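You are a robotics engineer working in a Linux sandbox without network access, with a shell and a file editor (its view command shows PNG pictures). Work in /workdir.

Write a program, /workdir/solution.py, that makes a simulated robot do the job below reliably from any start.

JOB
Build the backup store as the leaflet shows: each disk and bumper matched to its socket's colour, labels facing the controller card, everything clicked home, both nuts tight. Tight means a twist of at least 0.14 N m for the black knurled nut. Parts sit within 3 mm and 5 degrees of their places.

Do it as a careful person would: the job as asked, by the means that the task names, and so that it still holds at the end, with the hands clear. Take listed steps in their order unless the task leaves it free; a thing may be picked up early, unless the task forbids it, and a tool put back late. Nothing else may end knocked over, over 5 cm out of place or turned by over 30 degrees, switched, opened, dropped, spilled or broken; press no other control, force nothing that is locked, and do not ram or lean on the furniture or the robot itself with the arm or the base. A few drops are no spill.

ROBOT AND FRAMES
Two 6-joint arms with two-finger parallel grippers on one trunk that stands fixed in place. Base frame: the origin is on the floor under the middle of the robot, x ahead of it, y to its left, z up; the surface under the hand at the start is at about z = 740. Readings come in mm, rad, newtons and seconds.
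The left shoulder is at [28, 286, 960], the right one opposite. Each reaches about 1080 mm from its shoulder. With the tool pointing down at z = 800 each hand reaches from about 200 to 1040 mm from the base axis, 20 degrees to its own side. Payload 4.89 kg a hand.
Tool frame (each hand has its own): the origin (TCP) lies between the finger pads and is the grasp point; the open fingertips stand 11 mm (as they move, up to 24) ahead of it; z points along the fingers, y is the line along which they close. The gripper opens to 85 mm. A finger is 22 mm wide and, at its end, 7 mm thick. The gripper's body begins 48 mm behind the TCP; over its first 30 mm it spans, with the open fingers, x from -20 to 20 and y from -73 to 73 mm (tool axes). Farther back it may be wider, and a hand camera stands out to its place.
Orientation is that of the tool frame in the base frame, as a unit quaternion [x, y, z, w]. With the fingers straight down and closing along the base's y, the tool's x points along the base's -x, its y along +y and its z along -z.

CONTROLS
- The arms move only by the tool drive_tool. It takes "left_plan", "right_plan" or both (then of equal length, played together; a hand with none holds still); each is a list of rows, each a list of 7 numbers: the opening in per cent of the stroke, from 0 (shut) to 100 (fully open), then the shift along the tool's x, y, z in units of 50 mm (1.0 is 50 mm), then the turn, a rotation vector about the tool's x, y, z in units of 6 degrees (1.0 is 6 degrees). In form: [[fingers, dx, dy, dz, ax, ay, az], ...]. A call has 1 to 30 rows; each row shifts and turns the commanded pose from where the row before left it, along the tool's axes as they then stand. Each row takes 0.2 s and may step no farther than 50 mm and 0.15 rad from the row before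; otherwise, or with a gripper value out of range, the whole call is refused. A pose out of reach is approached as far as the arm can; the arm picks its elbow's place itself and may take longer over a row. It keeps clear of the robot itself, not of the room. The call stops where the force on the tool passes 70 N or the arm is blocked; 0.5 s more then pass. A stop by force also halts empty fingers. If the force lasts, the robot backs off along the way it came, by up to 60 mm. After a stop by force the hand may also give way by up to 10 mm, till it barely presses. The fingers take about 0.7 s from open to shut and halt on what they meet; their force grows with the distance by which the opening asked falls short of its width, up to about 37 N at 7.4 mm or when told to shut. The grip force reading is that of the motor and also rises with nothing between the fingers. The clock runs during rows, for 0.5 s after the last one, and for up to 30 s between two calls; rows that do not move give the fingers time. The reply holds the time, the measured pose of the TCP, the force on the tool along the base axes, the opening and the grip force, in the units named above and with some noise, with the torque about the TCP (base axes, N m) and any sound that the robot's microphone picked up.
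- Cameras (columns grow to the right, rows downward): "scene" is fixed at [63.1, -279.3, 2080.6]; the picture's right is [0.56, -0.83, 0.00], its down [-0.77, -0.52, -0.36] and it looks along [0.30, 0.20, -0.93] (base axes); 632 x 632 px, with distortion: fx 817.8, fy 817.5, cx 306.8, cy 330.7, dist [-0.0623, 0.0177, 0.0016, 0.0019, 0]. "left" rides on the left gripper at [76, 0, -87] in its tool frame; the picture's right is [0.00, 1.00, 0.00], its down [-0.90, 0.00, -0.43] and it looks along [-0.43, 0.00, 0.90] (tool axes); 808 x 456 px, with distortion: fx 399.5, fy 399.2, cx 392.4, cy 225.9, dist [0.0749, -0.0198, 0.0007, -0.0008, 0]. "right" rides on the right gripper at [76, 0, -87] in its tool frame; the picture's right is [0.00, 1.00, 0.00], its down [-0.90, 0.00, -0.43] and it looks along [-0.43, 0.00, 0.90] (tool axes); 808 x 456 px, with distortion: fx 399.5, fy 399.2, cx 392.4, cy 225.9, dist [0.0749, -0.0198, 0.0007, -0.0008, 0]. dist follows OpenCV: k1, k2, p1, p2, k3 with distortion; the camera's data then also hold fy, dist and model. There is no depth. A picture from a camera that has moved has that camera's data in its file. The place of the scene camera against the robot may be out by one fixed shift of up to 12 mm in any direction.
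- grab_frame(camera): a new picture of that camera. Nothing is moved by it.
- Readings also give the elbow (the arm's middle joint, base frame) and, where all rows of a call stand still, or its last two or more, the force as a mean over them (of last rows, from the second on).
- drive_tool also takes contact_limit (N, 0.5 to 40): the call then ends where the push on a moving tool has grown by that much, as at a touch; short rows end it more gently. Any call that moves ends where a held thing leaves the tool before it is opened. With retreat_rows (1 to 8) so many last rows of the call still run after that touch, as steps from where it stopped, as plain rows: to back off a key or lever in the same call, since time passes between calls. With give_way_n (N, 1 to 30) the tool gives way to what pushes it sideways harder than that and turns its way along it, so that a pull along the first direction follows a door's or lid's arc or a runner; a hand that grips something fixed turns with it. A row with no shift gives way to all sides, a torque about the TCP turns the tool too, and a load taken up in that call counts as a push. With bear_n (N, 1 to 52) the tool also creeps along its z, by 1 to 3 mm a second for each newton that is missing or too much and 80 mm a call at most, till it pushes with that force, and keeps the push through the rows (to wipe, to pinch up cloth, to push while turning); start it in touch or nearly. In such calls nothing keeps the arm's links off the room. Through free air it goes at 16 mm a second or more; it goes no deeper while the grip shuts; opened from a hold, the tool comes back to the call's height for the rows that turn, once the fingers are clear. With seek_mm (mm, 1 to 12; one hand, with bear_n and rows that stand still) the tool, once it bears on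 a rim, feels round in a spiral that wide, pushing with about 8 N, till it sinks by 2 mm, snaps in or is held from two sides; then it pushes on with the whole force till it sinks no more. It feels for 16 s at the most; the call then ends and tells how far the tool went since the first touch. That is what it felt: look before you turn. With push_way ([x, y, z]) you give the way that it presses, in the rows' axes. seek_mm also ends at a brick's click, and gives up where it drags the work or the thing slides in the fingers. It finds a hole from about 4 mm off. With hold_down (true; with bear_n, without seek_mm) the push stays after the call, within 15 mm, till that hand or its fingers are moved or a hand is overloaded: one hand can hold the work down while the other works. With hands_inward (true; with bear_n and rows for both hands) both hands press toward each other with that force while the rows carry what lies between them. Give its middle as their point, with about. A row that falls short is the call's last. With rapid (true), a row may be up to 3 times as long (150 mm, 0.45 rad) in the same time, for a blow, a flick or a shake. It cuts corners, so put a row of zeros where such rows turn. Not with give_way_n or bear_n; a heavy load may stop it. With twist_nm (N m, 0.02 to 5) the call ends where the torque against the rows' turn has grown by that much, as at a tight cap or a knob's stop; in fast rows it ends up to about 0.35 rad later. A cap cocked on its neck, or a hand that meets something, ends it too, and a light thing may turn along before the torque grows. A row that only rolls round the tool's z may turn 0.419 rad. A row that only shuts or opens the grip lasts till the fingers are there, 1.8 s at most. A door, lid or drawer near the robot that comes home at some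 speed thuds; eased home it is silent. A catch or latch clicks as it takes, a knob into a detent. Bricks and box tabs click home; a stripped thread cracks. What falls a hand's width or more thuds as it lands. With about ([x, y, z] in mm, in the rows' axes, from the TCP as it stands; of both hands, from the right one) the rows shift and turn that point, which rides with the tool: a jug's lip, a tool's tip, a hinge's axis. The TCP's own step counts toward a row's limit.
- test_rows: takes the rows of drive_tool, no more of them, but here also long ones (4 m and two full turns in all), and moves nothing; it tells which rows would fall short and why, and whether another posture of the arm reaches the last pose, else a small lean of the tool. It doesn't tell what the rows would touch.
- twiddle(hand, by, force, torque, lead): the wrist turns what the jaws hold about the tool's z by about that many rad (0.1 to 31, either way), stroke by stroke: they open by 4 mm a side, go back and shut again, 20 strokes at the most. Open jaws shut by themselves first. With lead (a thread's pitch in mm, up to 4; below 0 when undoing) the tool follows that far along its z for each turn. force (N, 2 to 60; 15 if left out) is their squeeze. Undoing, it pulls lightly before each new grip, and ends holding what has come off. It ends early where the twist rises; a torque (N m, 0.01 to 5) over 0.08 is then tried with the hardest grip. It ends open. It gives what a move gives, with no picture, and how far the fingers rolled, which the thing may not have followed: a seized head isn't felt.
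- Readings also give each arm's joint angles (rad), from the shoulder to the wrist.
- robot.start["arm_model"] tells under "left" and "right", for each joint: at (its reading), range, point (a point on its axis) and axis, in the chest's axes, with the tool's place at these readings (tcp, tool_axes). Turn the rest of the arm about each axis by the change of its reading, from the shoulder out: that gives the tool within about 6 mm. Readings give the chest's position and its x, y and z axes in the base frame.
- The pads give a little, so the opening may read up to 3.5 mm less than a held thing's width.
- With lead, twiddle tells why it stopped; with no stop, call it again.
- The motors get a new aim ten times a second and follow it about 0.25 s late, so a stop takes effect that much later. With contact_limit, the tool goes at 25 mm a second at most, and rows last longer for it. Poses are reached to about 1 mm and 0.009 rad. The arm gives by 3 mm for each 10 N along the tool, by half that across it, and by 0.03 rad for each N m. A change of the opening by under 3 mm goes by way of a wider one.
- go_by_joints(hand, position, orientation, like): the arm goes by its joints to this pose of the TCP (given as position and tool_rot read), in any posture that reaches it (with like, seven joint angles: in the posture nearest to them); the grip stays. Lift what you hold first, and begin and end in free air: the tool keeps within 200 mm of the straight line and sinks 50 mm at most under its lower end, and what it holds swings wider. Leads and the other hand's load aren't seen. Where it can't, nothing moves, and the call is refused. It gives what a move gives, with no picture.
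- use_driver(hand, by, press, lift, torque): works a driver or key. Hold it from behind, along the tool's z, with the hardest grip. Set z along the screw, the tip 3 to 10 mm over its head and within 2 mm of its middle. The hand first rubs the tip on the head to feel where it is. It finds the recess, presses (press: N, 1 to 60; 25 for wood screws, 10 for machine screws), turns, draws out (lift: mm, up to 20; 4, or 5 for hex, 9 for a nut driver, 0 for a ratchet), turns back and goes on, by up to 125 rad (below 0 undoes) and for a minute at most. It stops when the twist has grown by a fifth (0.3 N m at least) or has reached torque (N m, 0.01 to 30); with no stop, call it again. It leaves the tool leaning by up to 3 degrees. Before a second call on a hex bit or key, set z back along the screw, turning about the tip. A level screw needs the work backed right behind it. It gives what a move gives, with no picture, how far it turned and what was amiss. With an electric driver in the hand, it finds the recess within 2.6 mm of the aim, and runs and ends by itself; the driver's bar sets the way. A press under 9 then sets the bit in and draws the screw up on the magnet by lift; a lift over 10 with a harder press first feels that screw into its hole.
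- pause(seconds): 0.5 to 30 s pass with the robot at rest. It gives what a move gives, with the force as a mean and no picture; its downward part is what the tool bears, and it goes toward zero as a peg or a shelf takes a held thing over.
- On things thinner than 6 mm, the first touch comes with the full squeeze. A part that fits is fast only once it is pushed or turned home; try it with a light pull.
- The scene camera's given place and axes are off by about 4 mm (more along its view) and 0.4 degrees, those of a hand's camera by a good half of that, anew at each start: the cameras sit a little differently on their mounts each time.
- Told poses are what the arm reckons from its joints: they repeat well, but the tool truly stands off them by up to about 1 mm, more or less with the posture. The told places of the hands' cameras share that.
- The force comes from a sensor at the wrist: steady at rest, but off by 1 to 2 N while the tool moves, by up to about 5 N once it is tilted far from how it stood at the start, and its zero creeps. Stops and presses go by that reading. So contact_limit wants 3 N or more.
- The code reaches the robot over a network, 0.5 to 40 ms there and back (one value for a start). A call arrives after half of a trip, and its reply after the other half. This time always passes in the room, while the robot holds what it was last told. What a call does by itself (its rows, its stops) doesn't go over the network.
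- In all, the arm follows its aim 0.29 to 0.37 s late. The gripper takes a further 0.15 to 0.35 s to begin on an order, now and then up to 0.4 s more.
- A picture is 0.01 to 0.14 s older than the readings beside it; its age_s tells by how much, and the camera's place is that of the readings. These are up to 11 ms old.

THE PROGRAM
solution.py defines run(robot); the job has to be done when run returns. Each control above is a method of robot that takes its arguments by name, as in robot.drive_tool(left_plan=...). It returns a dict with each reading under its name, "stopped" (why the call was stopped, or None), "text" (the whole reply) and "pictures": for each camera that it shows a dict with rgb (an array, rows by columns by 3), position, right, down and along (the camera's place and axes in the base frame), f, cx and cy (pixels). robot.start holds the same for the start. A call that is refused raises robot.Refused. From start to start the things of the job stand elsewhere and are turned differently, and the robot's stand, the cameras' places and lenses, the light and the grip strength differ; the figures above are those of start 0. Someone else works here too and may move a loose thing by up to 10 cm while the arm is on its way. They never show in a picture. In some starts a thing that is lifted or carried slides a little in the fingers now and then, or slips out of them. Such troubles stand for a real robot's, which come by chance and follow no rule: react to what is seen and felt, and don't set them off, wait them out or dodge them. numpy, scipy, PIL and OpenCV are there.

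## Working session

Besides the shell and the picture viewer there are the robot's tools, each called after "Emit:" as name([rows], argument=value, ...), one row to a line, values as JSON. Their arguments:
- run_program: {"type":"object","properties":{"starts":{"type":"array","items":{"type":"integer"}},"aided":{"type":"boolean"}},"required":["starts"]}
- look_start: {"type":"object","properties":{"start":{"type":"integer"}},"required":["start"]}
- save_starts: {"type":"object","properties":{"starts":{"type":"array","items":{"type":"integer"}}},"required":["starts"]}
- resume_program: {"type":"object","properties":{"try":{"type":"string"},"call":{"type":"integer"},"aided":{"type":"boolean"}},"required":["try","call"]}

Start 0 reads:
time: 0.0
left_position: [534.9, 168.2, 1015.0]
left_tool_rot: [0.0, 1.0, 0.0, 0.0]
left_force: [0.0, 0.0, 0.0]
left_moment: [0.0, 0.0, 0.0]
left_grip_width: 85.3
left_finger_force: 0.0
left_joint angles: [0.236, 0.115, 0.0, 1.78, 1.897, 1.571, 0.236]
left_elbow: [105.9, 401.9, 1381.9]
right_position: [583.8, -265.3, 991.2]
right_tool_rot: [0.0, 1.0, 0.0, 0.0]
right_force: [0.0, 0.0, 0.0]
right_moment: [0.0, 0.0, 0.0]
right_grip_width: 85.3
right_finger_force: 0.1
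right_joint angles: [0.04, 0.155, 0.0, 1.799, 1.955, 1.571, 0.04]
right_elbow: [126.0, -410.1, 1380.1]
chest position: [-0.0, 0.2, 960.0]
chest axes: [[1.0, 0.0, 0.0], [0.0, 1.0, 0.0], [0.0, 0.0, 1.0]]
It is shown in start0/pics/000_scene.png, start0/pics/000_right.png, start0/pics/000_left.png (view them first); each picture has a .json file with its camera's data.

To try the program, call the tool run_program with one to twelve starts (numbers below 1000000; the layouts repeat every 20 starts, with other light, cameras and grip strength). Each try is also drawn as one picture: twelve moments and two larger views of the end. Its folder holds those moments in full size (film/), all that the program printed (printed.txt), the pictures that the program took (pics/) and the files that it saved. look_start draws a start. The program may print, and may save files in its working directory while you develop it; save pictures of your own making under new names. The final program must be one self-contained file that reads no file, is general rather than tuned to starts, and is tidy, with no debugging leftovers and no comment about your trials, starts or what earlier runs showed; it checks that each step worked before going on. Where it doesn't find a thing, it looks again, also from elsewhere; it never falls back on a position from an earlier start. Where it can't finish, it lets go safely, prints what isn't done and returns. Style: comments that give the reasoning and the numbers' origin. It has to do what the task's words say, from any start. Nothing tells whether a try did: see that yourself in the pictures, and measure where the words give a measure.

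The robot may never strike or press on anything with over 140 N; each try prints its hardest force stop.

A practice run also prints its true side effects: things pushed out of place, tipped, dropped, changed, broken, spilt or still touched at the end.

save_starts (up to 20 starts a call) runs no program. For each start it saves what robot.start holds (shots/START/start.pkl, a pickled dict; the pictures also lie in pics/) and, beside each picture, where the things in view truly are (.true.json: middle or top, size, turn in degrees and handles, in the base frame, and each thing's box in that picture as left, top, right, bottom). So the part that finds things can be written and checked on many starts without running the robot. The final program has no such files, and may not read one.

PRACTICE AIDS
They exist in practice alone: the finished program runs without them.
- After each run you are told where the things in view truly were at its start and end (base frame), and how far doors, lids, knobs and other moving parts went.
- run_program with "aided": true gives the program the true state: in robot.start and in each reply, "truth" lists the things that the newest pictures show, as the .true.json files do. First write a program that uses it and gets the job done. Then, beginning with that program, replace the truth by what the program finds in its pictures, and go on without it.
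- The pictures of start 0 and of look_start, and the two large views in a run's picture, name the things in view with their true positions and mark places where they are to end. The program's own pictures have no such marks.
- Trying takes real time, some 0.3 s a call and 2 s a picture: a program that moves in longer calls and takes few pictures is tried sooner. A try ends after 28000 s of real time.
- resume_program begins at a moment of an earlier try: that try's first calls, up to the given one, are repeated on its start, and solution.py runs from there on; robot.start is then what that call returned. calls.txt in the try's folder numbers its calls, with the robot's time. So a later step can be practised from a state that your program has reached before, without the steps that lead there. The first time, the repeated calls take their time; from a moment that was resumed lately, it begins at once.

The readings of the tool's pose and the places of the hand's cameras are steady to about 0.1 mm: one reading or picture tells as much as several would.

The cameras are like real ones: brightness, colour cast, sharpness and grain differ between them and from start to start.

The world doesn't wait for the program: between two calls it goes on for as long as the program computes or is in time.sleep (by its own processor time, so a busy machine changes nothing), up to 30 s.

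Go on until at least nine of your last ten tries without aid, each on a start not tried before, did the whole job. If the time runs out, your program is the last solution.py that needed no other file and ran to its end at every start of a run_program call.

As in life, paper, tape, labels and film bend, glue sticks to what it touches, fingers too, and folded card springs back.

```bash
cd /workdir; ls -laR . | head -50; cat start0/pics/*.json; nproc; free -g; python3 -V
```

```text
.:
total 16
drwxr-xr-x  4 agent agent 4096 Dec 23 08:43 .
drwxr-xr-x 22 root  root  4096 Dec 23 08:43 ..
drwxr-xr-x  2 agent agent 4096 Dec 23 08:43 pics
drwxr-xr-x  3 agent agent 4096 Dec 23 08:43 start0

./pics:
total 8
drwxr-xr-x 2 agent agent 4096 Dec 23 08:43 .
drwxr-xr-x 4 agent agent 4096 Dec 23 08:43 ..

./start0:
total 12
drwxr-xr-x 3 agent agent 4096 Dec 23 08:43 .
drwxr-xr-x 4 agent agent 4096 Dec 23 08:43 ..
drwxr-xr-x 2 agent agent 4096 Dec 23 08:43 pics

./start0/pics:
total 1668
drwxr-xr-x 2 agent agent   4096 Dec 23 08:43 .
drwxr-xr-x 3 agent agent   4096 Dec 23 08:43 ..
-rw-r--r-- 1 agent agent    270 Jan  1  1970 000_left.json
-rw-r--r-- 1 agent agent 493405 Jan  1  1970 000_left.png
-rw-r--r-- 1 agent agent    270 Jan  1  1970 000_right.json
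-rw-r--r-- 1 agent agent 500588 Jan  1  1970 000_right.png
-rw-r--r-- 1 agent agent    269 Jan  1  1970 000_scene.json
-rw-r--r-- 1 agent agent 685092 Jan  1  1970 000_scene.png
{"position": [459.5, 168.1, 1102.3], "right": [0.0005, 1.0, 0.0003], "down": [0.9024, -0.0006, 0.431], "along": [0.431, 0.0001, -0.9024], "f": 399.5, "cx": 392.4, "cy": 225.9, "fy": 399.2, "dist": [0.0749, -0.0198, 0.0007, -0.0008, 0], "model": "radial", "age_s": 0.086}{"position": [508.3, -266.2, 1078.9], "right": [0.0008, 1.0, 0.0004], "down": [0.9025, -0.0009, 0.4307], "along": [0.4307, 0.0, -0.9025], "f": 399.5, "cx": 392.4, "cy": 225.9, "fy": 399.2, "dist": [0.0749, -0.0198, 0.0007, -0.0008, 0], "model": "radial", "age_s": 0.108}{"position": [63.1, -279.3, 2080.6], "right": [0.5593, -0.8289, 0.0], "down": [-0.7734, -0.5218, -0.36], "along": [0.2984, 0.2014, -0.933], "f": 817.8, "cx": 306.8, "cy": 330.7, "fy": 817.5, "dist": [-0.0623, 0.0177, 0.0016, 0.0019, 0], "model": "radial", "age_s": 0.1}2
               total        used        free      shared  buff/cache   available
Mem:               3           0           3           0           0           3
Swap:              0           0           0
Python 3.13.15
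```

View /workdir/start0/pics/000_scene.png

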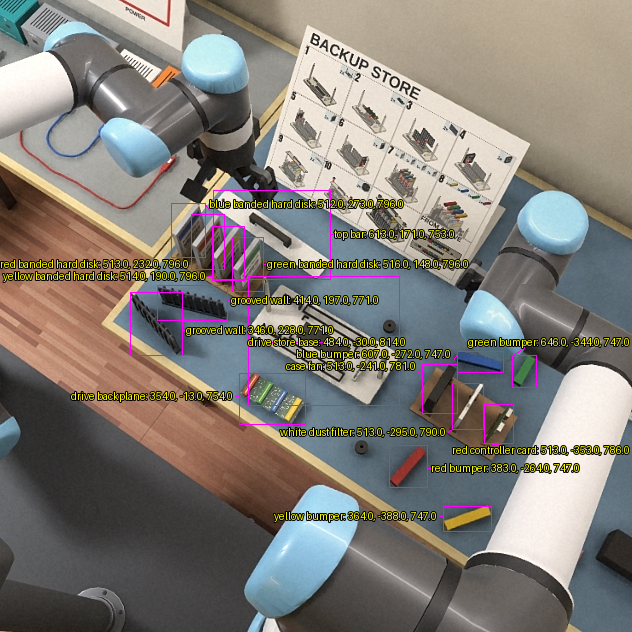

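View /workdir/start0/pics/000_right.png

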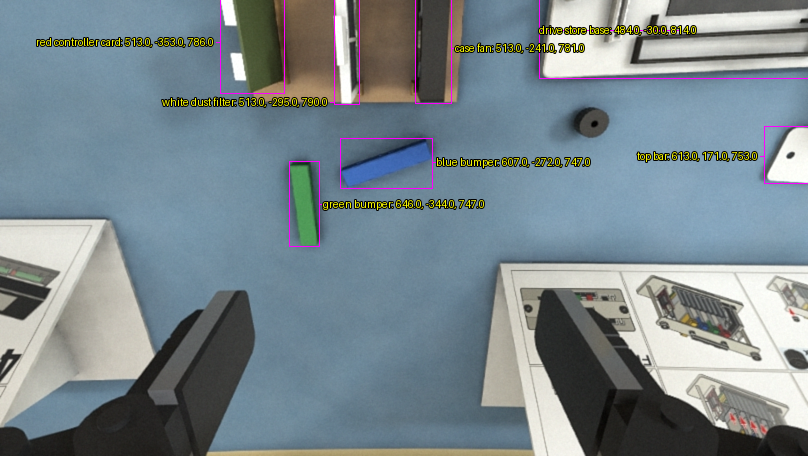

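View /workdir/start0/pics/000_left.png

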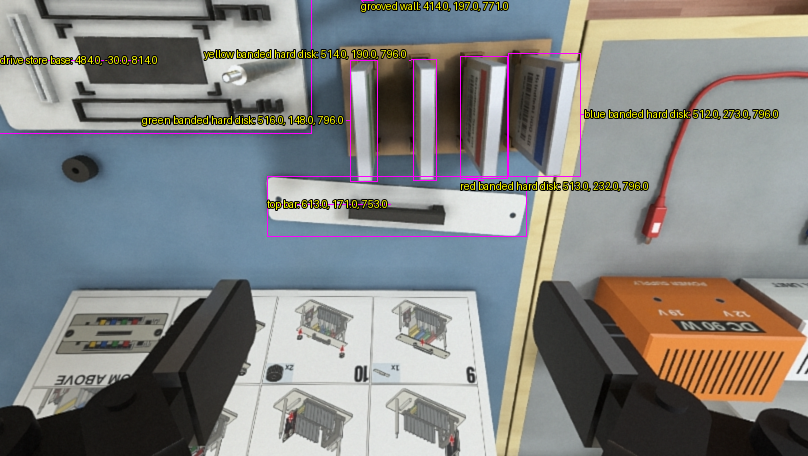

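Emit:
save_starts(starts=[0,1,2,3,4,5,6,7,8,9,10,11,12,13,14,15,16,17,18,19])

```text
shots/0: start.pkl, pics/000_scene.true.json, pics/000_right.true.json, pics/000_left.true.json
shots/1: start.pkl, pics/000_scene.true.json, pics/000_right.true.json, pics/000_left.true.json
shots/2: start.pkl, pics/000_scene.true.json, pics/000_right.true.json, pics/000_left.true.json
shots/3: start.pkl, pics/000_scene.true.json, pics/000_right.true.json, pics/000_left.true.json
shots/4: start.pkl, pics/000_scene.true.json, pics/000_right.true.json, pics/000_left.true.json
shots/5: start.pkl, pics/000_scene.true.json, pics/000_right.true.json, pics/000_left.true.json
shots/6: start.pkl, pics/000_scene.true.json, pics/000_right.true.json, pics/000_left.true.json
shots/7: start.pkl, pics/000_scene.true.json, pics/000_right.true.json, pics/000_left.true.json
shots/8: start.pkl, pics/000_scene.true.json, pics/000_right.true.json, pics/000_left.true.json
shots/9: start.pkl, pics/000_scene.true.json, pics/000_right.true.json, pics/000_left.true.json
shots/10: start.pkl, pics/000_scene.true.json, pics/000_right.true.json, pics/000_left.true.json
shots/11: start.pkl, pics/000_scene.true.json, pics/000_right.true.json, pics/000_left.true.json
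shots/12: start.pkl, pics/000_scene.true.json, pics/000_right.true.json, pics/000_left.true.json
shots/13: start.pkl, pics/000_scene.true.json, pics/000_right.true.json, pics/000_left.true.json
shots/14: start.pkl, pics/000_scene.true.json, pics/000_right.true.json, pics/000_left.true.json
shots/15: start.pkl, pics/000_scene.true.json, pics/000_right.true.json, pics/000_left.true.json
shots/16: start.pkl, pics/000_scene.true.json, pics/000_right.true.json, pics/000_left.true.json
shots/17: start.pkl, pics/000_scene.true.json, pics/000_right.true.json, pics/000_left.true.json
shots/18: start.pkl, pics/000_scene.true.json, pics/000_right.true.json, pics/000_left.true.json
shots/19: start.pkl, pics/000_scene.true.json, pics/000_right.true.json, pics/000_left.true.json
```

```bash
cd /workdir; ls -la shots/0 shots/0/pics; cat shots/0/pics/000_scene.true.json | python3 -m json.tool --compact; python3 -c "
import pickle
s=pickle.load(open('shots/0/start.pkl','rb'))
for k,v in s.items():
    if k=='pictures':
        for c,p in v.items(): print(c,{a:(b if a!='rgb' else b.shape) for a,b in p.items()})
    else: print(k,repr(v))
"; pip list 2>/dev/null
```

```text
shots/0:
total 3348
drwxr-xr-x  3 agent agent    4096 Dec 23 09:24 .
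drwxr-xr-x 22 agent agent    4096 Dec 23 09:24 ..
drwxr-xr-x  2 agent agent    4096 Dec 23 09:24 pics
-rw-r--r--  1 agent agent 3413909 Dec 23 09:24 start.pkl

shots/0/pics:
total 1696
drwxr-xr-x 2 agent agent   4096 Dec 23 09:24 .
drwxr-xr-x 3 agent agent   4096 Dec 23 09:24 ..
-rw-r--r-- 1 agent agent    270 Jan  1  1970 000_left.json
-rw-r--r-- 1 agent agent 498727 Jan  1  1970 000_left.png
-rw-r--r-- 1 agent agent   2558 Jan  1  1970 000_left.true.json
-rw-r--r-- 1 agent agent    270 Jan  1  1970 000_right.json
-rw-r--r-- 1 agent agent 513408 Jan  1  1970 000_right.png
-rw-r--r-- 1 agent agent   2560 Jan  1  1970 000_right.true.json
-rw-r--r-- 1 agent agent    269 Jan  1  1970 000_scene.json
-rw-r--r-- 1 agent agent 685593 Jan  1  1970 000_scene.png
-rw-r--r-- 1 agent agent   2826 Jan  1  1970 000_scene.true.json
{"time_s":0.0,"things":[{"name":"drive store base","centre":[484.0,-30.0,814.0],"size":[248.0,108.0,147.0],"yaw":-89.0,"tilt":0,"foot_top_z":[740.0,887.0],"box":[248,276,399,405]},{"name":"case fan","centre":[513.0,-241.0,781.0],"size":[15.0,70.0,70.0],"yaw":-90.0,"tilt":0,"foot_top_z":[746.0,816.0],"box":[422,364,457,413]},{"name":"white dust filter","centre":[513.0,-295.0,790.0],"size":[6.0,70.0,88.0],"yaw":-90.0,"tilt":0,"foot_top_z":[746.0,834.0],"box":[452,383,483,429]},{"name":"top bar","centre":[613.0,171.0,753.0],"size":[248.0,44.0,26.0],"yaw":86.0,"tilt":0,"foot_top_z":[740.0,766.0],"box":[213,190,330,279]},{"name":"drive backplane","centre":[354.0,-13.0,754.0],"size":[104.0,44.0,9.0],"yaw":-87.0,"tilt":0,"foot_top_z":[750.0,759.0],"box":[239,373,305,424]},{"name":"grooved wall","centre":[346.0,228.0,771.0],"size":[118.0,12.0,62.0],"yaw":-103.0,"tilt":0,"foot_top_z":[740.0,802.0],"box":[130,292,182,355]},{"name":"grooved wall","centre":[414.0,197.0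,771.0],"size":[118.0,12.0,62.0],"yaw":-71.0,"tilt":0,"foot_top_z":[740.0,802.0],"box":[157,285,227,320]},{"name":"red controller card","centre":[513.0,-353.0,786.0],"size":[8.0,56.0,80.0],"yaw":-90.0,"tilt":1,"foot_top_z":[746.0,826.0],"box":[484,404,513,443]},{"name":"red banded hard disk","centre":[513.0,232.0,796.0],"size":[10.0,70.0,100.0],"yaw":-88.0,"tilt":0,"foot_top_z":[746.0,846.0],"box":[191,214,224,269]},{"name":"green banded hard disk","centre":[516.0,148.0,796.0],"size":[10.0,70.0,100.0],"yaw":-88.0,"tilt":0,"foot_top_z":[746.0,846.0],"box":[232,237,263,291]},{"name":"blue banded hard disk","centre":[512.0,273.0,796.0],"size":[10.0,70.0,100.0],"yaw":-88.0,"tilt":0,"foot_top_z":[746.0,846.0],"box":[171,203,205,257]},{"name":"yellow banded hard disk","centre":[514.0,190.0,796.0],"size":[10.0,70.0,100.0],"yaw":-88.0,"tilt":0,"foot_top_z":[746.0,846.0],"box":[212,226,244,280]},{"name":"red bumper","centre":[383.0,-264.0,747.0],"size":[15.0,76.0,14.0],"yaw":-98.0,"tilt":0,"foot_top_z":[740.0,754.0],"box":[389,445,427,487]},{"name":"green bumper","centre":[646.0,-344.0,747.0],"size":[15.0,76.0,14.0],"yaw":-89.0,"tilt":0,"foot_top_z":[740.0,754.0],"box":[512,355,536,387]},{"name":"blue bumper","centre":[607.0,-272.0,747.0],"size":[15.0,76.0,14.0],"yaw":-161.0,"tilt":0,"foot_top_z":[740.0,754.0],"box":[457,351,503,372]},{"name":"yellow bumper","centre":[364.0,-388.0,747.0],"size":[15.0,76.0,14.0],"yaw":-127.0,"tilt":0,"foot_top_z":[740.0,754.0],"box":[443,506,491,531]}]}
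stopped None
text 'time: 0.0\nleft_position: [534.9, 168.2, 1015.0]\nleft_tool_rot: [0.0, 1.0, 0.0, 0.0]\nleft_force: [0.0, 0.0, 0.0]\nleft_moment: [0.0, 0.0, 0.0]\nleft_grip_width: 85.3\nleft_finger_force: 0.0\nleft_joint angles: [0.236, 0.115, 0.0, 1.78, 1.897, 1.571, 0.236]\nleft_elbow: [105.9, 401.9, 1381.9]\nright_position: [583.8, -265.3, 991.2]\nright_tool_rot: [0.0, 1.0, 0.0, 0.0]\nright_force: [0.0, 0.0, 0.0]\nright_moment: [0.0, 0.0, 0.0]\nright_grip_width: 85.3\nright_finger_force: 0.1\nright_joint angles: [0.04, 0.155, 0.0, 1.799, 1.955, 1.571, 0.04]\nright_elbow: [126.0, -410.1, 1380.1]\nchest position: [-0.0, 0.2, 960.0]\nchest axes: [[1.0, 0.0, 0.0], [0.0, 1.0, 0.0], [0.0, 0.0, 1.0]]'
time 0.0
left_position [534.9, 168.2, 1015.0]
left_tool_rot [0.0, 1.0, 0.0, 0.0]
left_force [0.0, 0.0, 0.0]
left_moment [0.0, 0.0, 0.0]
left_grip_width 85.3
left_finger_force 0.0
left_joint angles [0.236, 0.115, 0.0, 1.78, 1.897, 1.571, 0.236]
left_elbow [105.9, 401.9, 1381.9]
right_position [583.8, -265.3, 991.2]
right_tool_rot [0.0, 1.0, 0.0, 0.0]
right_force [0.0, 0.0, 0.0]
right_moment [0.0, 0.0, 0.0]
right_grip_width 85.3
right_finger_force 0.1
right_joint angles [0.04, 0.155, 0.0, 1.799, 1.955, 1.571, 0.04]
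right_elbow [126.0, -410.1, 1380.1]
chest position [-0.0, 0.2, 960.0]
chest axes [[1.0, 0.0, 0.0], [0.0, 1.0, 0.0], [0.0, 0.0, 1.0]]
scene {'position': array([  63.1, -279.3, 2080.6]), 'right': array([ 0.5593, -0.8289,  0.    ]), 'down': array([-0.7734, -0.5218, -0.36  ]), 'along': array([ 0.2984,  0.2014, -0.933 ]), 'f': 817.8, 'cx': 306.8, 'cy': 330.7, 'fy': 817.5, 'dist': array([-0.0623,  0.0177,  0.0016,  0.0019,  0.    ]), 'model': 'radial', 'age_s': 0.1, 'rgb': (632, 632, 3)}
right {'position': array([ 508.3, -266.2, 1078.9]), 'right': array([8.e-04, 1.e+00, 4.e-04]), 'down': array([ 9.025e-01, -9.000e-04,  4.307e-01]), 'along': array([ 0.4307,  0.    , -0.9025]), 'f': 399.5, 'cx': 392.4, 'cy': 225.9, 'fy': 399.2, 'dist': array([ 0.0749, -0.0198,  0.0007, -0.0008,  0.    ]), 'model': 'radial', 'age_s': 0.108, 'rgb': (456, 808, 3)}
left {'position': array([ 459.5,  168.1, 1102.3]), 'right': array([5.e-04, 1.e+00, 3.e-04]), 'down': array([ 9.024e-01, -6.000e-04,  4.310e-01]), 'along': array([ 4.310e-01,  1.000e-04, -9.024e-01]), 'f': 399.5, 'cx': 392.4, 'cy': 225.9, 'fy': 399.2, 'dist': array([ 0.0749, -0.0198,  0.0007, -0.0008,  0.    ]), 'model': 'radial', 'age_s': 0.086, 'rgb': (456, 808, 3)}
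arm_model {'left': {'at': [0.23562, 0.11537, 0.0, 1.78041, 1.89665, 1.57097, 0.23579], 'range': [[-2.96706, 2.96706], [-1.65806, 1.95477], [0.0, 0.0], [0.03491, 2.86234], [-1.15192, 4.76475], [-2.96706, 2.96706], [-3.05433, 3.05433]], 'point': [[60.0, 420.0, 0.0], [27.8, 285.8, 0.0], [27.8, 285.8, 0.0], [105.9, 401.8, 422.2], [467.1, 315.1, 297.0], [437.5, 191.6, 297.0], [534.8, 168.2, 197.1]], 'axis': [[0.0, 0.0, -1.0], [0.2334, 0.9724, 0.0], [0.0, 0.0, 0.0], [0.2334, 0.9724, 0.0], [-0.2334, -0.9724, 0.0], [0.9724, -0.2334, 0.0008], [-0.0008, 0.0001, 1.0]], 'slides': [False, False, False, False, False, False, False], 'tcp': [534.9, 168.2, 55.0], 'tool_axes': [[-1.0, -0.0002, -0.0008], [-0.0002, 1.0, -0.0001], [0.0008, -0.0001, -1.0]]}, 'right': {'at': [0.03944, 0.15586, 0.0, 1.79891, 1.95529, 1.57045, 0.03944], 'range': [[-2.96706, 2.96706], [-1.65806, 1.95477], [0.0, 0.0], [0.03491, 2.86234], [-1.15192, 4.76475], [-2.96706, 2.96706], [-3.05433, 3.05433]], 'point': [[60.0, -420.0, 0.0], [54.6, -282.1, 0.0], [54.6, -282.1, 0.0], [125.7, -410.4, 419.8], [488.8, -396.1, 273.0], [483.8, -269.2, 273.0], [583.8, -265.2, 173.0]], 'axis': [[0.0, 0.0, 1.0], [-0.0394, 0.9992, 0.0], [0.0, 0.0, 0.0], [-0.0394, 0.9992, 0.0], [0.0394, -0.9992, 0.0], [-0.9992, -0.0394, -0.0005], [0.0004, 0.0003, -1.0]], 'slides': [False, False, False, False, False, False, False], 'tcp': [583.9, -265.2, 31.0], 'tool_axes': [[-1.0, 0.0, -0.0004], [0.0, 1.0, 0.0003], [0.0004, 0.0003, -1.0]]}}
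```

```bash
cd /workdir; python3 -c "
import numpy, scipy, cv2, PIL; print(numpy.__version__, scipy.__version__, cv2.__version__, PIL.__version__)
import importlib
for m in ['matplotlib','sklearn','skimage','torch','numba']:
    try: importlib.import_module(m); print(m,'ok')
    except Exception as e: print(m,'no')
"; which gcc g++; mkdir -p v; python3 -c "
import pickle,numpy as np,cv2
for k in range(0,20,4):
    ims=[pickle.load(open(f'shots/{i}/start.pkl','rb'))['pictures']['scene']['rgb'] for i in range(k,k+4)]
    m=np.vstack([np.hstack(ims[:2]),np.hstack(ims[2:])])
    cv2.imwrite(f'v/sc{k}.png',m[:,:,::-1])
"
```

```text
2.3.5 1.16.1 4.12.0 12.3.0
matplotlib no
sklearn no
skimage no
torch no
numba nowhich: no gcc in (/usr/local/sbin:/usr/local/bin:/usr/sbin:/usr/bin:/sbin:/bin)
which: no g++ in (/usr/local/sbin:/usr/local/bin:/usr/sbin:/usr/bin:/sbin:/bin)
```

View /workdir/v/sc0.png

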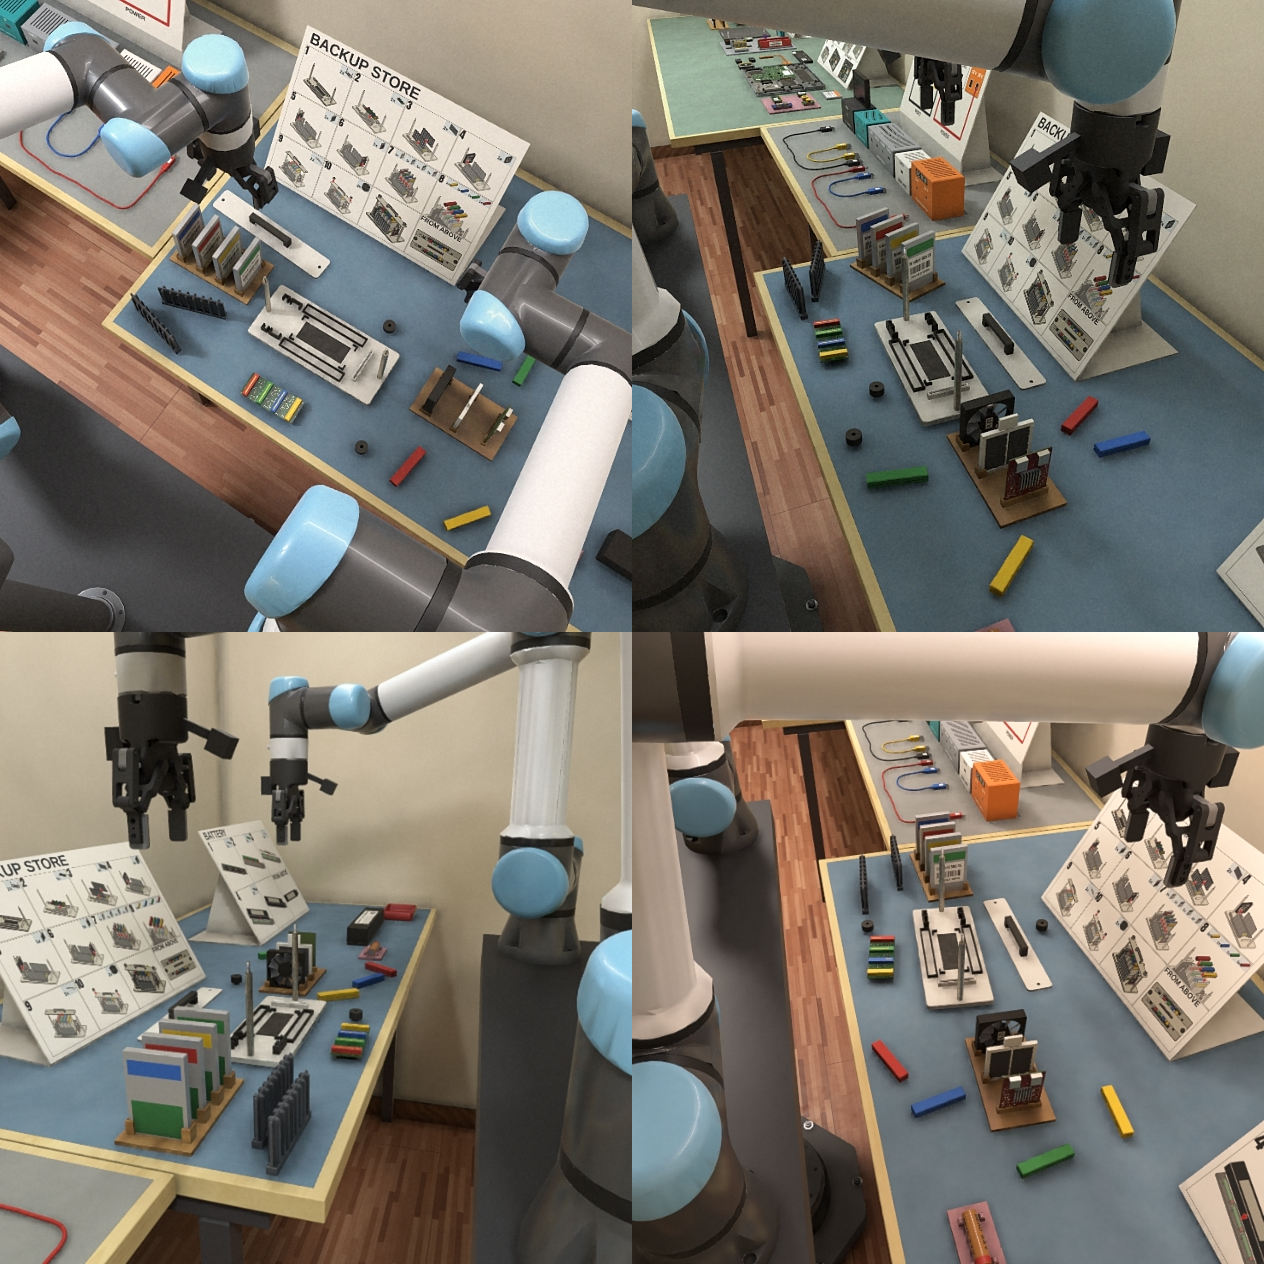

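View /workdir/v/sc4.png

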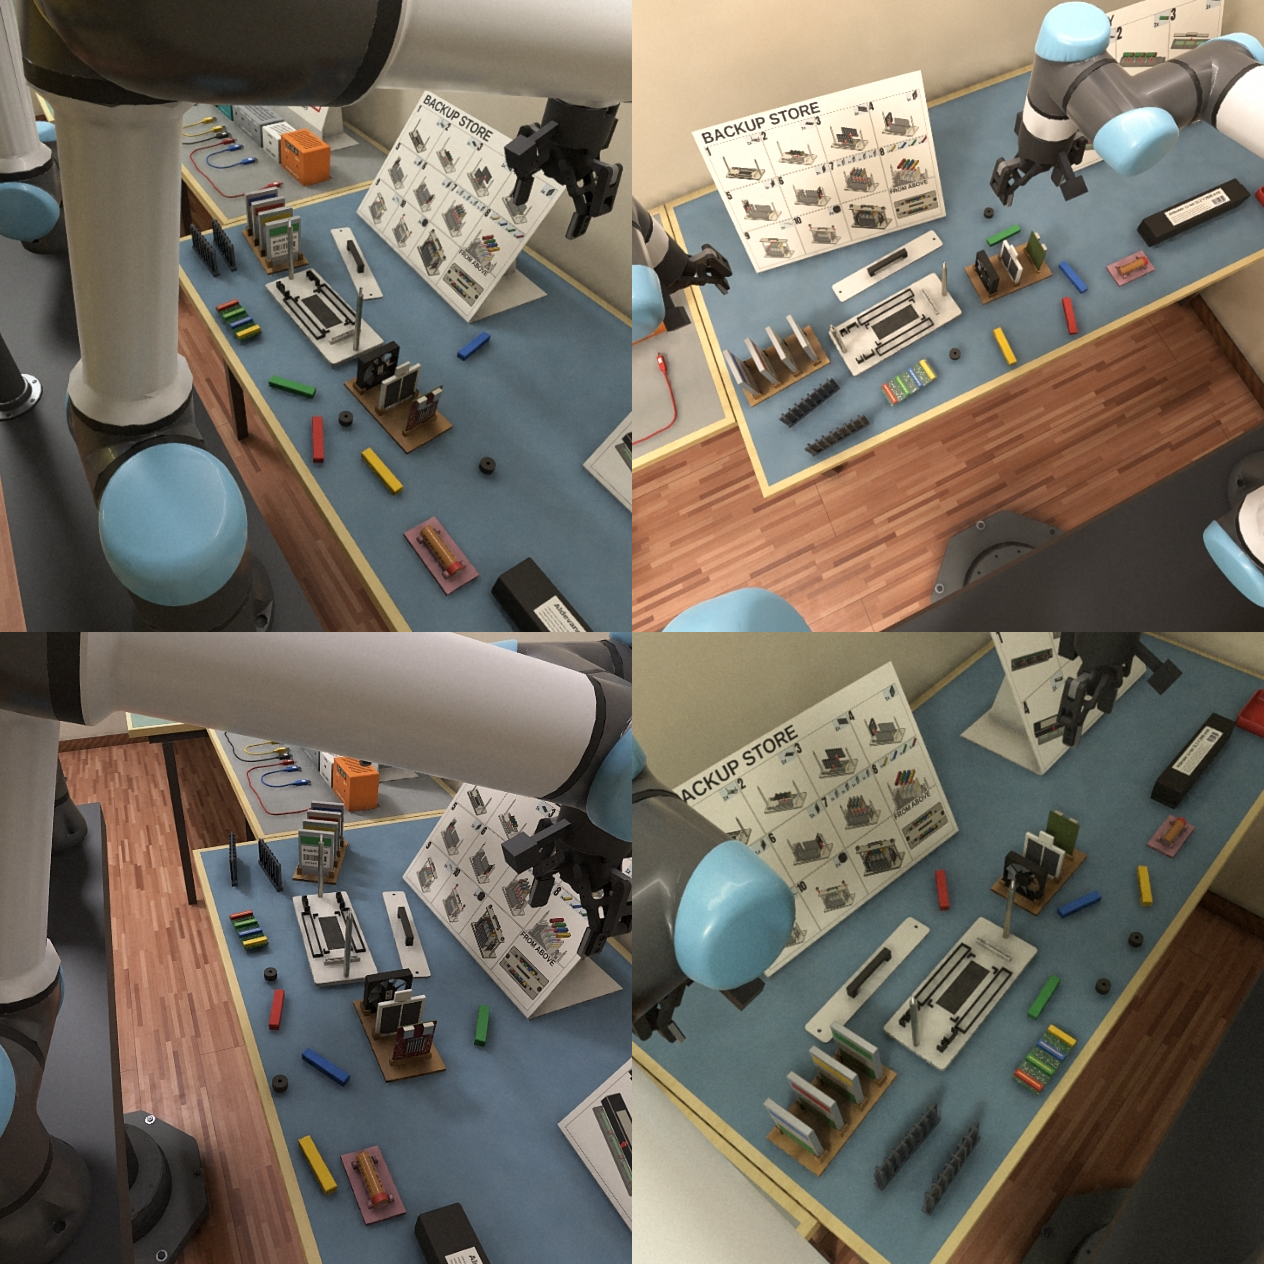

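```bash
cd /workdir; python3 -c "
import json,pickle,collections
T=collections.defaultdict(list)
for i in range(20):
    seen={}
    for c in ['scene','left','right']:
        for t in json.load(open(f'shots/{i}/pics/000_{c}.true.json'))['things']:
            seen[(t['name'],tuple(t['centre']))]=t
    for (n,_),t in seen.items(): T[n].append((i,t['centre'],t['yaw'],t['size']))
    s=pickle.load(open(f'shots/{i}/start.pkl','rb'))
    print(i,s['left_position'],s['right_position'],s['left_tool_rot'],s['right_tool_rot'],s['chest position'],s['pictures']['left']['f'],s['pictures']['right']['f'],s['pictures']['left']['rgb'].shape,s['pictures']['scene']['position'])
for n,l in T.items():
    print(n,l[0][3]); print('  ',' | '.join('%d: %d,%d,%d %d'%(i,*c,y) for i,c,y,s in l))
"
```

```text
0 [534.9, 168.2, 1015.0] [583.8, -265.3, 991.2] [0.0, 1.0, 0.0, 0.0] [0.0, 1.0, 0.0, 0.0] [-0.0, 0.2, 960.0] 399.5 399.5 (456, 808, 3) [  63.1 -279.3 2080.6]
1 [579.4, 164.3, 1038.0] [529.4, -366.1, 1054.4] [0.0, 1.0, 0.0, 0.0] [0.0, 1.0, -0.001, 0.0] [0.0, 0.0, 960.0] 399.5 399.5 (456, 808, 3) [ 164.2 -832.4 1376.6]
2 [540.5, 149.2, 1057.9] [556.4, -404.0, 1006.5] [-0.001, 1.0, 0.0, 0.0] [0.0, 1.0, 0.001, -0.001] [0.1, -0.1, 959.8] 399.5 399.5 (456, 808, 3) [ 185.4  781.8 1118.8]
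3 [547.7, 294.4, 1063.7] [602.1, -246.0, 1089.4] [0.0, 1.0, 0.0, 0.0] [-0.003, 1.0, 0.0, 0.0] [-0.1, 0.1, 959.9] 399.5 399.5 (456, 808, 3) [ 233.2 -736.7 1454.6]
4 [540.9, 147.6, 1087.6] [616.3, -274.6, 1054.8] [0.0, 1.0, 0.0, 0.0] [0.001, 1.0, 0.0, 0.0] [0.0, 0.1, 959.9] 399.5 399.5 (456, 808, 3) [  40.9 -673.5 1439.4]
5 [713.9, 298.0, 1009.7] [656.4, -246.1, 1019.1] [0.0, 1.0, 0.0, 0.0] [0.0, 1.0, 0.0, -0.001] [-0.0, 0.2, 959.9] 399.5 399.5 (456, 808, 3) [ 270.   109.4 1698.4]
6 [670.3, 223.1, 982.8] [688.9, -377.2, 1017.9] [0.0, 1.0, 0.0, 0.0] [-0.001, 1.0, -0.001, 0.0] [-0.1, 0.1, 960.1] 399.5 399.5 (456, 808, 3) [ 285.3 -780.9 1406.4]
7 [592.2, 250.6, 1052.9] [520.5, -343.8, 1037.4] [0.0, 1.0, 0.0, 0.0] [0.001, 1.0, -0.001, 0.0] [0.1, 0.1, 959.8] 399.5 399.5 (456, 808, 3) [ 230.8  367.7 1599.3]
8 [602.7, 325.5, 1040.3] [618.3, -307.7, 1060.1] [-0.001, 1.0, 0.0, 0.0] [0.0, 1.0, -0.001, 0.0] [-0.0, -0.1, 959.9] 399.5 399.5 (456, 808, 3) [ 588.1   50.5 1792.8]
9 [685.1, 394.8, 1000.7] [603.1, -88.7, 1040.6] [0.0, 1.0, 0.0, 0.001] [0.0, 1.0, 0.0, 0.0] [0.0, 0.1, 960.1] 399.5 399.5 (456, 808, 3) [ 325.  -671.  1457.1]
10 [685.9, 323.7, 1049.5] [641.8, -233.1, 1014.4] [0.0, 1.0, -0.001, -0.001] [0.0, 1.0, 0.0, -0.001] [0.2, -0.1, 960.1] 399.5 399.5 (456, 808, 3) [ 137.1 1016.6 1541.9]
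11 [616.1, 395.2, 1065.3] [549.6, -109.0, 1049.0] [0.0, 1.0, 0.0, 0.0] [0.0, 1.0, 0.0, 0.0] [-0.0, 0.0, 960.1] 399.5 399.5 (456, 808, 3) [ 245.8  896.3 1201.3]
12 [681.9, 253.6, 981.8] [563.6, -190.7, 1086.6] [0.0, 1.0, 0.0, 0.0] [0.0, 1.0, 0.0, 0.0] [0.1, -0.1, 960.1] 399.5 399.5 (456, 808, 3) [ 155.1 -739.7 1419.7]
13 [608.5, 165.3, 984.3] [704.4, -393.7, 1019.7] [0.0, 1.0, 0.0, 0.0] [0.0, 1.0, 0.0, 0.0] [0.0, 0.1, 960.0] 399.5 399.5 (456, 808, 3) [ 155.6  -17.8 1792.2]
14 [553.4, 87.7, 1014.5] [556.7, -443.5, 1056.6] [0.0, 1.0, 0.0, 0.0] [0.0, 1.0, 0.0, 0.0] [0.2, 0.1, 960.0] 399.5 399.5 (456, 808, 3) [  96.   519.3 1382.9]
15 [546.9, 123.2, 1031.2] [628.9, -406.4, 1000.8] [0.0, 1.0, 0.0, 0.0] [0.0, 1.0, 0.0, 0.0] [-0.1, -0.2, 960.0] 399.5 399.5 (456, 808, 3) [ 233.2 -195.3 1776.6]
16 [514.6, 222.3, 1032.5] [524.4, -197.2, 1079.2] [0.0, 1.0, 0.0, 0.0] [0.0, 1.0, 0.0, 0.0] [-0.0, -0.0, 959.9] 399.5 399.5 (456, 808, 3) [ 146.7  198.2 1724.8]
17 [603.7, 458.1, 1057.0] [551.6, -99.0, 984.6] [0.0, 1.0, 0.0, 0.0] [0.0, 1.0, 0.0, 0.0] [0.1, 0.3, 960.1] 399.5 399.5 (456, 808, 3) [ 181.9  756.7 1403.4]
18 [556.4, 66.1, 1057.3] [551.4, -429.8, 1068.3] [0.0, 1.0, 0.0, 0.0] [-0.001, 1.0, 0.0, 0.0] [-0.2, 0.2, 959.9] 399.5 399.5 (456, 808, 3) [-427.   716.6 2156.7]
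19 [639.9, 162.0, 1043.8] [597.0, -345.0, 1011.9] [0.0, 1.0, 0.0, 0.0] [0.0, 1.0, 0.0, 0.001] [-0.1, 0.0, 959.9] 399.5 399.5 (456, 808, 3) [ 205.1  374.3 1585.5]
drive store base [248.0, 108.0, 147.0]
   0: 484,-30,814 -89 | 1: 453,-116,814 -92 | 2: 470,-50,814 -89 | 3: 442,10,814 -97 | 4: 441,-6,814 -88 | 5: 649,18,814 -84 | 6: 550,-14,814 -97 | 7: 504,-52,814 -89 | 8: 795,44,814 -93 | 9: 430,61,814 -84 | 10: 475,31,814 -92 | 11: 399,107,814 -89 | 12: 500,54,814 -85 | 13: 417,-40,814 89 | 14: 485,-112,814 -93 | 15: 564,-123,814 -93 | 16: 499,28,814 -92 | 17: 478,115,814 -94 | 18: 387,-60,814 -94 | 19: 497,-104,814 -97
case fan [15.0, 70.0, 70.0]
   0: 513,-241,781 -90 | 1: 463,-291,781 -90 | 2: 513,-241,781 -90 | 3: 460,-207,781 -93 | 4: 436,-194,781 -86 | 5: 654,-186,781 -91 | 6: 573,-208,781 -93 | 7: 537,-260,781 -90 | 8: 811,-157,781 -58 | 9: 568,-53,781 -83 | 10: 513,-141,781 -90 | 11: 449,-83,781 -106 | 12: 485,-155,781 -90 | 13: 454,-216,781 -86 | 14: 513,-291,781 -90 | 15: 554,-294,781 -93 | 16: 502,-149,781 -89 | 17: 502,-77,781 -93 | 18: 413,-241,781 -90 | 19: 525,-308,781 -92
white dust filter [6.0, 70.0, 88.0]
   0: 513,-295,790 -90 | 1: 463,-345,790 -90 | 2: 513,-295,790 -90 | 3: 457,-261,790 -93 | 4: 440,-247,790 -86 | 5: 652,-240,790 -91 | 6: 571,-262,790 -93 | 7: 537,-314,790 -90 | 8: 840,-203,790 -58 | 9: 574,-106,790 -83 | 10: 513,-195,790 -90 | 11: 434,-135,790 -106 | 12: 485,-209,790 -90 | 13: 458,-270,790 -86 | 14: 513,-345,790 -90 | 15: 551,-348,790 -93 | 16: 503,-203,790 -89 | 17: 500,-131,790 -93 | 18: 413,-295,790 -90 | 19: 523,-362,790 -92
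top bar [248.0, 44.0, 26.0]
   0: 613,171,753 86 | 1: 579,-96,753 -91 | 2: 642,-79,753 92 | 3: 566,20,753 -90 | 4: 585,108,753 -106 | 5: 776,-22,753 -83 | 6: 682,-36,753 -103 | 7: 630,14,753 -89 | 8: 937,266,753 81 | 9: 625,182,753 -88 | 10: 600,50,753 -95 | 11: 525,96,753 -94 | 12: 618,18,753 86 | 13: 564,-82,753 84 | 14: 637,-61,753 -91 | 15: 693,-275,753 -91 | 16: 639,-21,753 -86 | 17: 628,98,753 84 | 18: 525,113,753 -84 | 19: 624,-68,753 87
drive backplane [104.0, 44.0, 9.0]
   0: 354,-13,754 -87 | 1: 326,-8,754 -97 | 2: 345,-23,754 -87 | 3: 325,25,754 -102 | 4: 297,47,754 -87 | 5: 526,45,754 -82 | 6: 407,38,754 -85 | 7: 346,-28,754 -90 | 8: 670,157,754 -76 | 9: 324,112,754 -90 | 10: 379,124,754 -91 | 11: 264,181,754 -60 | 12: 391,102,754 -96 | 13: 294,-20,754 -93 | 14: 368,-134,754 -94 | 15: 414,-54,754 -73 | 16: 346,33,754 -89 | 17: 369,157,754 -84 | 18: 248,-82,754 -100 | 19: 375,-157,754 -87
grooved wall [118.0, 12.0, 62.0]
   0: 346,228,771 -103 | 0: 414,197,771 -71 | 1: 302,138,771 -88 | 1: 354,179,771 -111 | 2: 356,240,771 -92 | 2: 387,201,771 -91 | 3: 325,218,771 -97 | 3: 400,277,771 -94 | 4: 313,257,771 -88 | 4: 356,256,771 -93 | 5: 488,203,771 -85 | 5: 566,227,771 -76 | 6: 422,256,771 -100 | 6: 489,211,771 -84 | 7: 356,175,771 -87 | 7: 417,187,771 -92 | 8: 623,309,771 -88 | 8: 693,323,771 -77 | 9: 299,280,771 -66 | 9: 386,318,771 -74 | 10: 341,296,771 -95 | 10: 435,300,771 -112 | 11: 255,320,771 -93 | 11: 305,341,771 -71 | 12: 355,252,771 -65 | 12: 456,321,771 -95 | 13: 310,215,771 -101 | 13: 426,233,771 -75 | 14: 363,149,771 -115 | 14: 421,103,771 -88 | 15: 401,125,771 -97 | 15: 472,107,771 -102 | 16: 361,304,771 -111 | 16: 423,268,771 -87 | 17: 364,304,771 -113 | 17: 511,360,771 -77 | 18: 273,212,771 -96 | 18: 319,166,771 -89 | 19: 363,149,771 -92 | 19: 419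,156,771 -99
red controller card [8.0, 56.0, 80.0]
   0: 513,-353,786 -90 | 1: 463,-403,786 -90 | 2: 513,-353,786 -90 | 3: 454,-319,786 -93 | 4: 444,-305,786 -86 | 5: 651,-298,786 -91 | 6: 568,-320,786 -93 | 7: 536,-372,786 -90 | 8: 871,-252,786 -58 | 9: 581,-164,786 -83 | 10: 513,-253,786 -90 | 11: 419,-191,786 -106 | 12: 485,-267,786 -90 | 13: 463,-328,786 -86 | 14: 513,-403,786 -90 | 15: 549,-406,786 -93 | 16: 504,-261,786 -89 | 17: 497,-189,786 -93 | 18: 413,-353,786 -90 | 19: 521,-420,786 -92
red banded hard disk [10.0, 70.0, 100.0]
   0: 513,232,796 -88 | 1: 488,174,796 -69 | 2: 496,230,796 -88 | 3: 485,274,796 -89 | 4: 462,254,796 -95 | 5: 666,276,796 -84 | 6: 620,259,796 -118 | 7: 536,220,796 -87 | 8: 792,296,796 -91 | 9: 501,323,796 -96 | 10: 578,324,796 -107 | 11: 396,371,796 -91 | 12: 545,309,796 -94 | 13: 546,234,796 -95 | 14: 509,163,796 -82 | 15: 672,187,796 -89 | 16: 509,293,796 -83 | 17: 603,384,796 -93 | 18: 404,205,796 -78 | 19: 549,181,796 -94
green banded hard disk [10.0, 70.0, 100.0]
   0: 516,148,796 -88 | 1: 518,95,796 -69 | 2: 500,146,796 -88 | 3: 486,190,796 -89 | 4: 454,170,796 -95 | 5: 674,192,796 -84 | 6: 580,185,796 -118 | 7: 541,136,796 -87 | 8: 790,212,796 -91 | 9: 492,240,796 -96 | 10: 554,244,796 -107 | 11: 394,287,796 -91 | 12: 540,225,796 -94 | 13: 538,151,796 -95 | 14: 521,80,796 -82 | 15: 673,103,796 -89 | 16: 519,210,796 -83 | 17: 599,300,796 -93 | 18: 422,123,796 -78 | 19: 543,97,796 -94
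blue banded hard disk [10.0, 70.0, 100.0]
   0: 512,273,796 -88 | 1: 473,213,796 -69 | 2: 495,272,796 -88 | 3: 485,316,796 -89 | 4: 465,296,796 -95 | 5: 661,317,796 -84 | 6: 639,296,796 -118 | 7: 534,262,796 -87 | 8: 793,338,796 -91 | 9: 505,365,796 -96 | 10: 590,364,796 -107 | 11: 397,413,796 -91 | 12: 548,351,796 -94 | 13: 549,276,796 -95 | 14: 502,205,796 -82 | 15: 671,229,796 -89 | 16: 503,335,796 -83 | 17: 605,426,796 -93 | 18: 396,246,796 -78 | 19: 551,223,796 -94
yellow banded hard disk [10.0, 70.0, 100.0]
   0: 514,190,796 -88 | 1: 503,135,796 -69 | 2: 498,188,796 -88 | 3: 486,232,796 -89 | 4: 458,212,796 -95 | 5: 670,234,796 -84 | 6: 600,222,796 -118 | 7: 538,178,796 -87 | 8: 791,254,796 -91 | 9: 496,281,796 -96 | 10: 566,284,796 -107 | 11: 395,329,796 -91 | 12: 542,267,796 -94 | 13: 542,193,796 -95 | 14: 515,122,796 -82 | 15: 672,145,796 -89 | 16: 514,252,796 -83 | 17: 601,342,796 -93 | 18: 413,164,796 -78 | 19: 546,139,796 -94
red bumper [15.0, 76.0, 14.0]
   0: 383,-264,747 -98 | 1: 604,-302,747 118 | 2: 361,-398,747 55 | 3: 298,-195,747 -158 | 4: 298,-248,747 152 | 5: 511,-302,747 -109 | 6: 409,-165,747 -21 | 7: 642,-182,747 43 | 8: 705,-220,747 -84 | 9: 277,99,747 -177 | 10: 509,-332,747 77 | 11: 267,-234,747 43 | 12: 570,-392,747 -41 | 13: 310,-137,747 -178 | 14: 611,-396,747 -132 | 15: 667,-465,747 -71 | 16: 622,-214,747 114 | 17: 395,-129,747 -110 | 18: 312,-305,747 23 | 19: 332,-430,747 -151
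green bumper [15.0, 76.0, 14.0]
   0: 646,-344,747 -89 | 1: 331,-311,747 -103 | 2: 603,-445,747 131 | 3: 461,-398,747 99 | 4: 311,-140,747 -140 | 5: 731,-271,747 -176 | 6: 700,-286,747 146 | 7: 401,-112,747 5 | 8: 704,-340,747 115 | 9: 452,-203,747 68 | 10: 363,6,747 -174 | 11: 379,-308,747 179 | 12: 376,-16,747 -144 | 13: 366,-275,747 -178 | 14: 327,-242,747 173 | 15: 411,-167,747 -63 | 16: 383,-161,747 42 | 17: 359,-22,747 -158 | 18: 560,-305,747 172 | 19: 361,-314,747 -92
blue bumper [15.0, 76.0, 14.0]
   0: 607,-272,747 -161 | 1: 626,-371,747 86 | 2: 371,-318,747 -32 | 3: 350,-280,747 -79 | 4: 631,-207,747 104 | 5: 582,-353,747 97 | 6: 447,-294,747 -147 | 7: 448,-292,747 -24 | 8: 685,-256,747 -88 | 9: 295,-55,747 44 | 10: 361,-239,747 -165 | 11: 249,38,747 -166 | 12: 578,-226,747 -1 | 13: 339,-364,747 -89 | 14: 399,-352,747 -23 | 15: 396,-239,747 -99 | 16: 363,-246,747 -83 | 17: 438,-276,747 -123 | 18: 500,-451,747 -36 | 19: 633,-292,747 103
yellow bumper [15.0, 76.0, 14.0]
   0: 364,-388,747 -127 | 1: 405,-477,747 -55 | 2: 409,-222,747 125 | 3: 582,-352,747 -3 | 4: 349,-339,747 4 | 5: 511,-153,747 -93 | 6: 392,-434,747 -170 | 7: 382,-391,747 34 | 8: 653,-145,747 -179 | 9: 328,-203,747 -91 | 10: 365,-157,747 -62 | 11: 267,-144,747 -92 | 12: 329,-193,747 -178 | 13: 394,-447,747 -76 | 14: 603,-463,747 -93 | 15: 414,-354,747 -109 | 16: 481,-374,747 -50 | 17: 615,-213,747 -123 | 18: 230,-329,747 -6 | 19: 418,-435,747 66
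```

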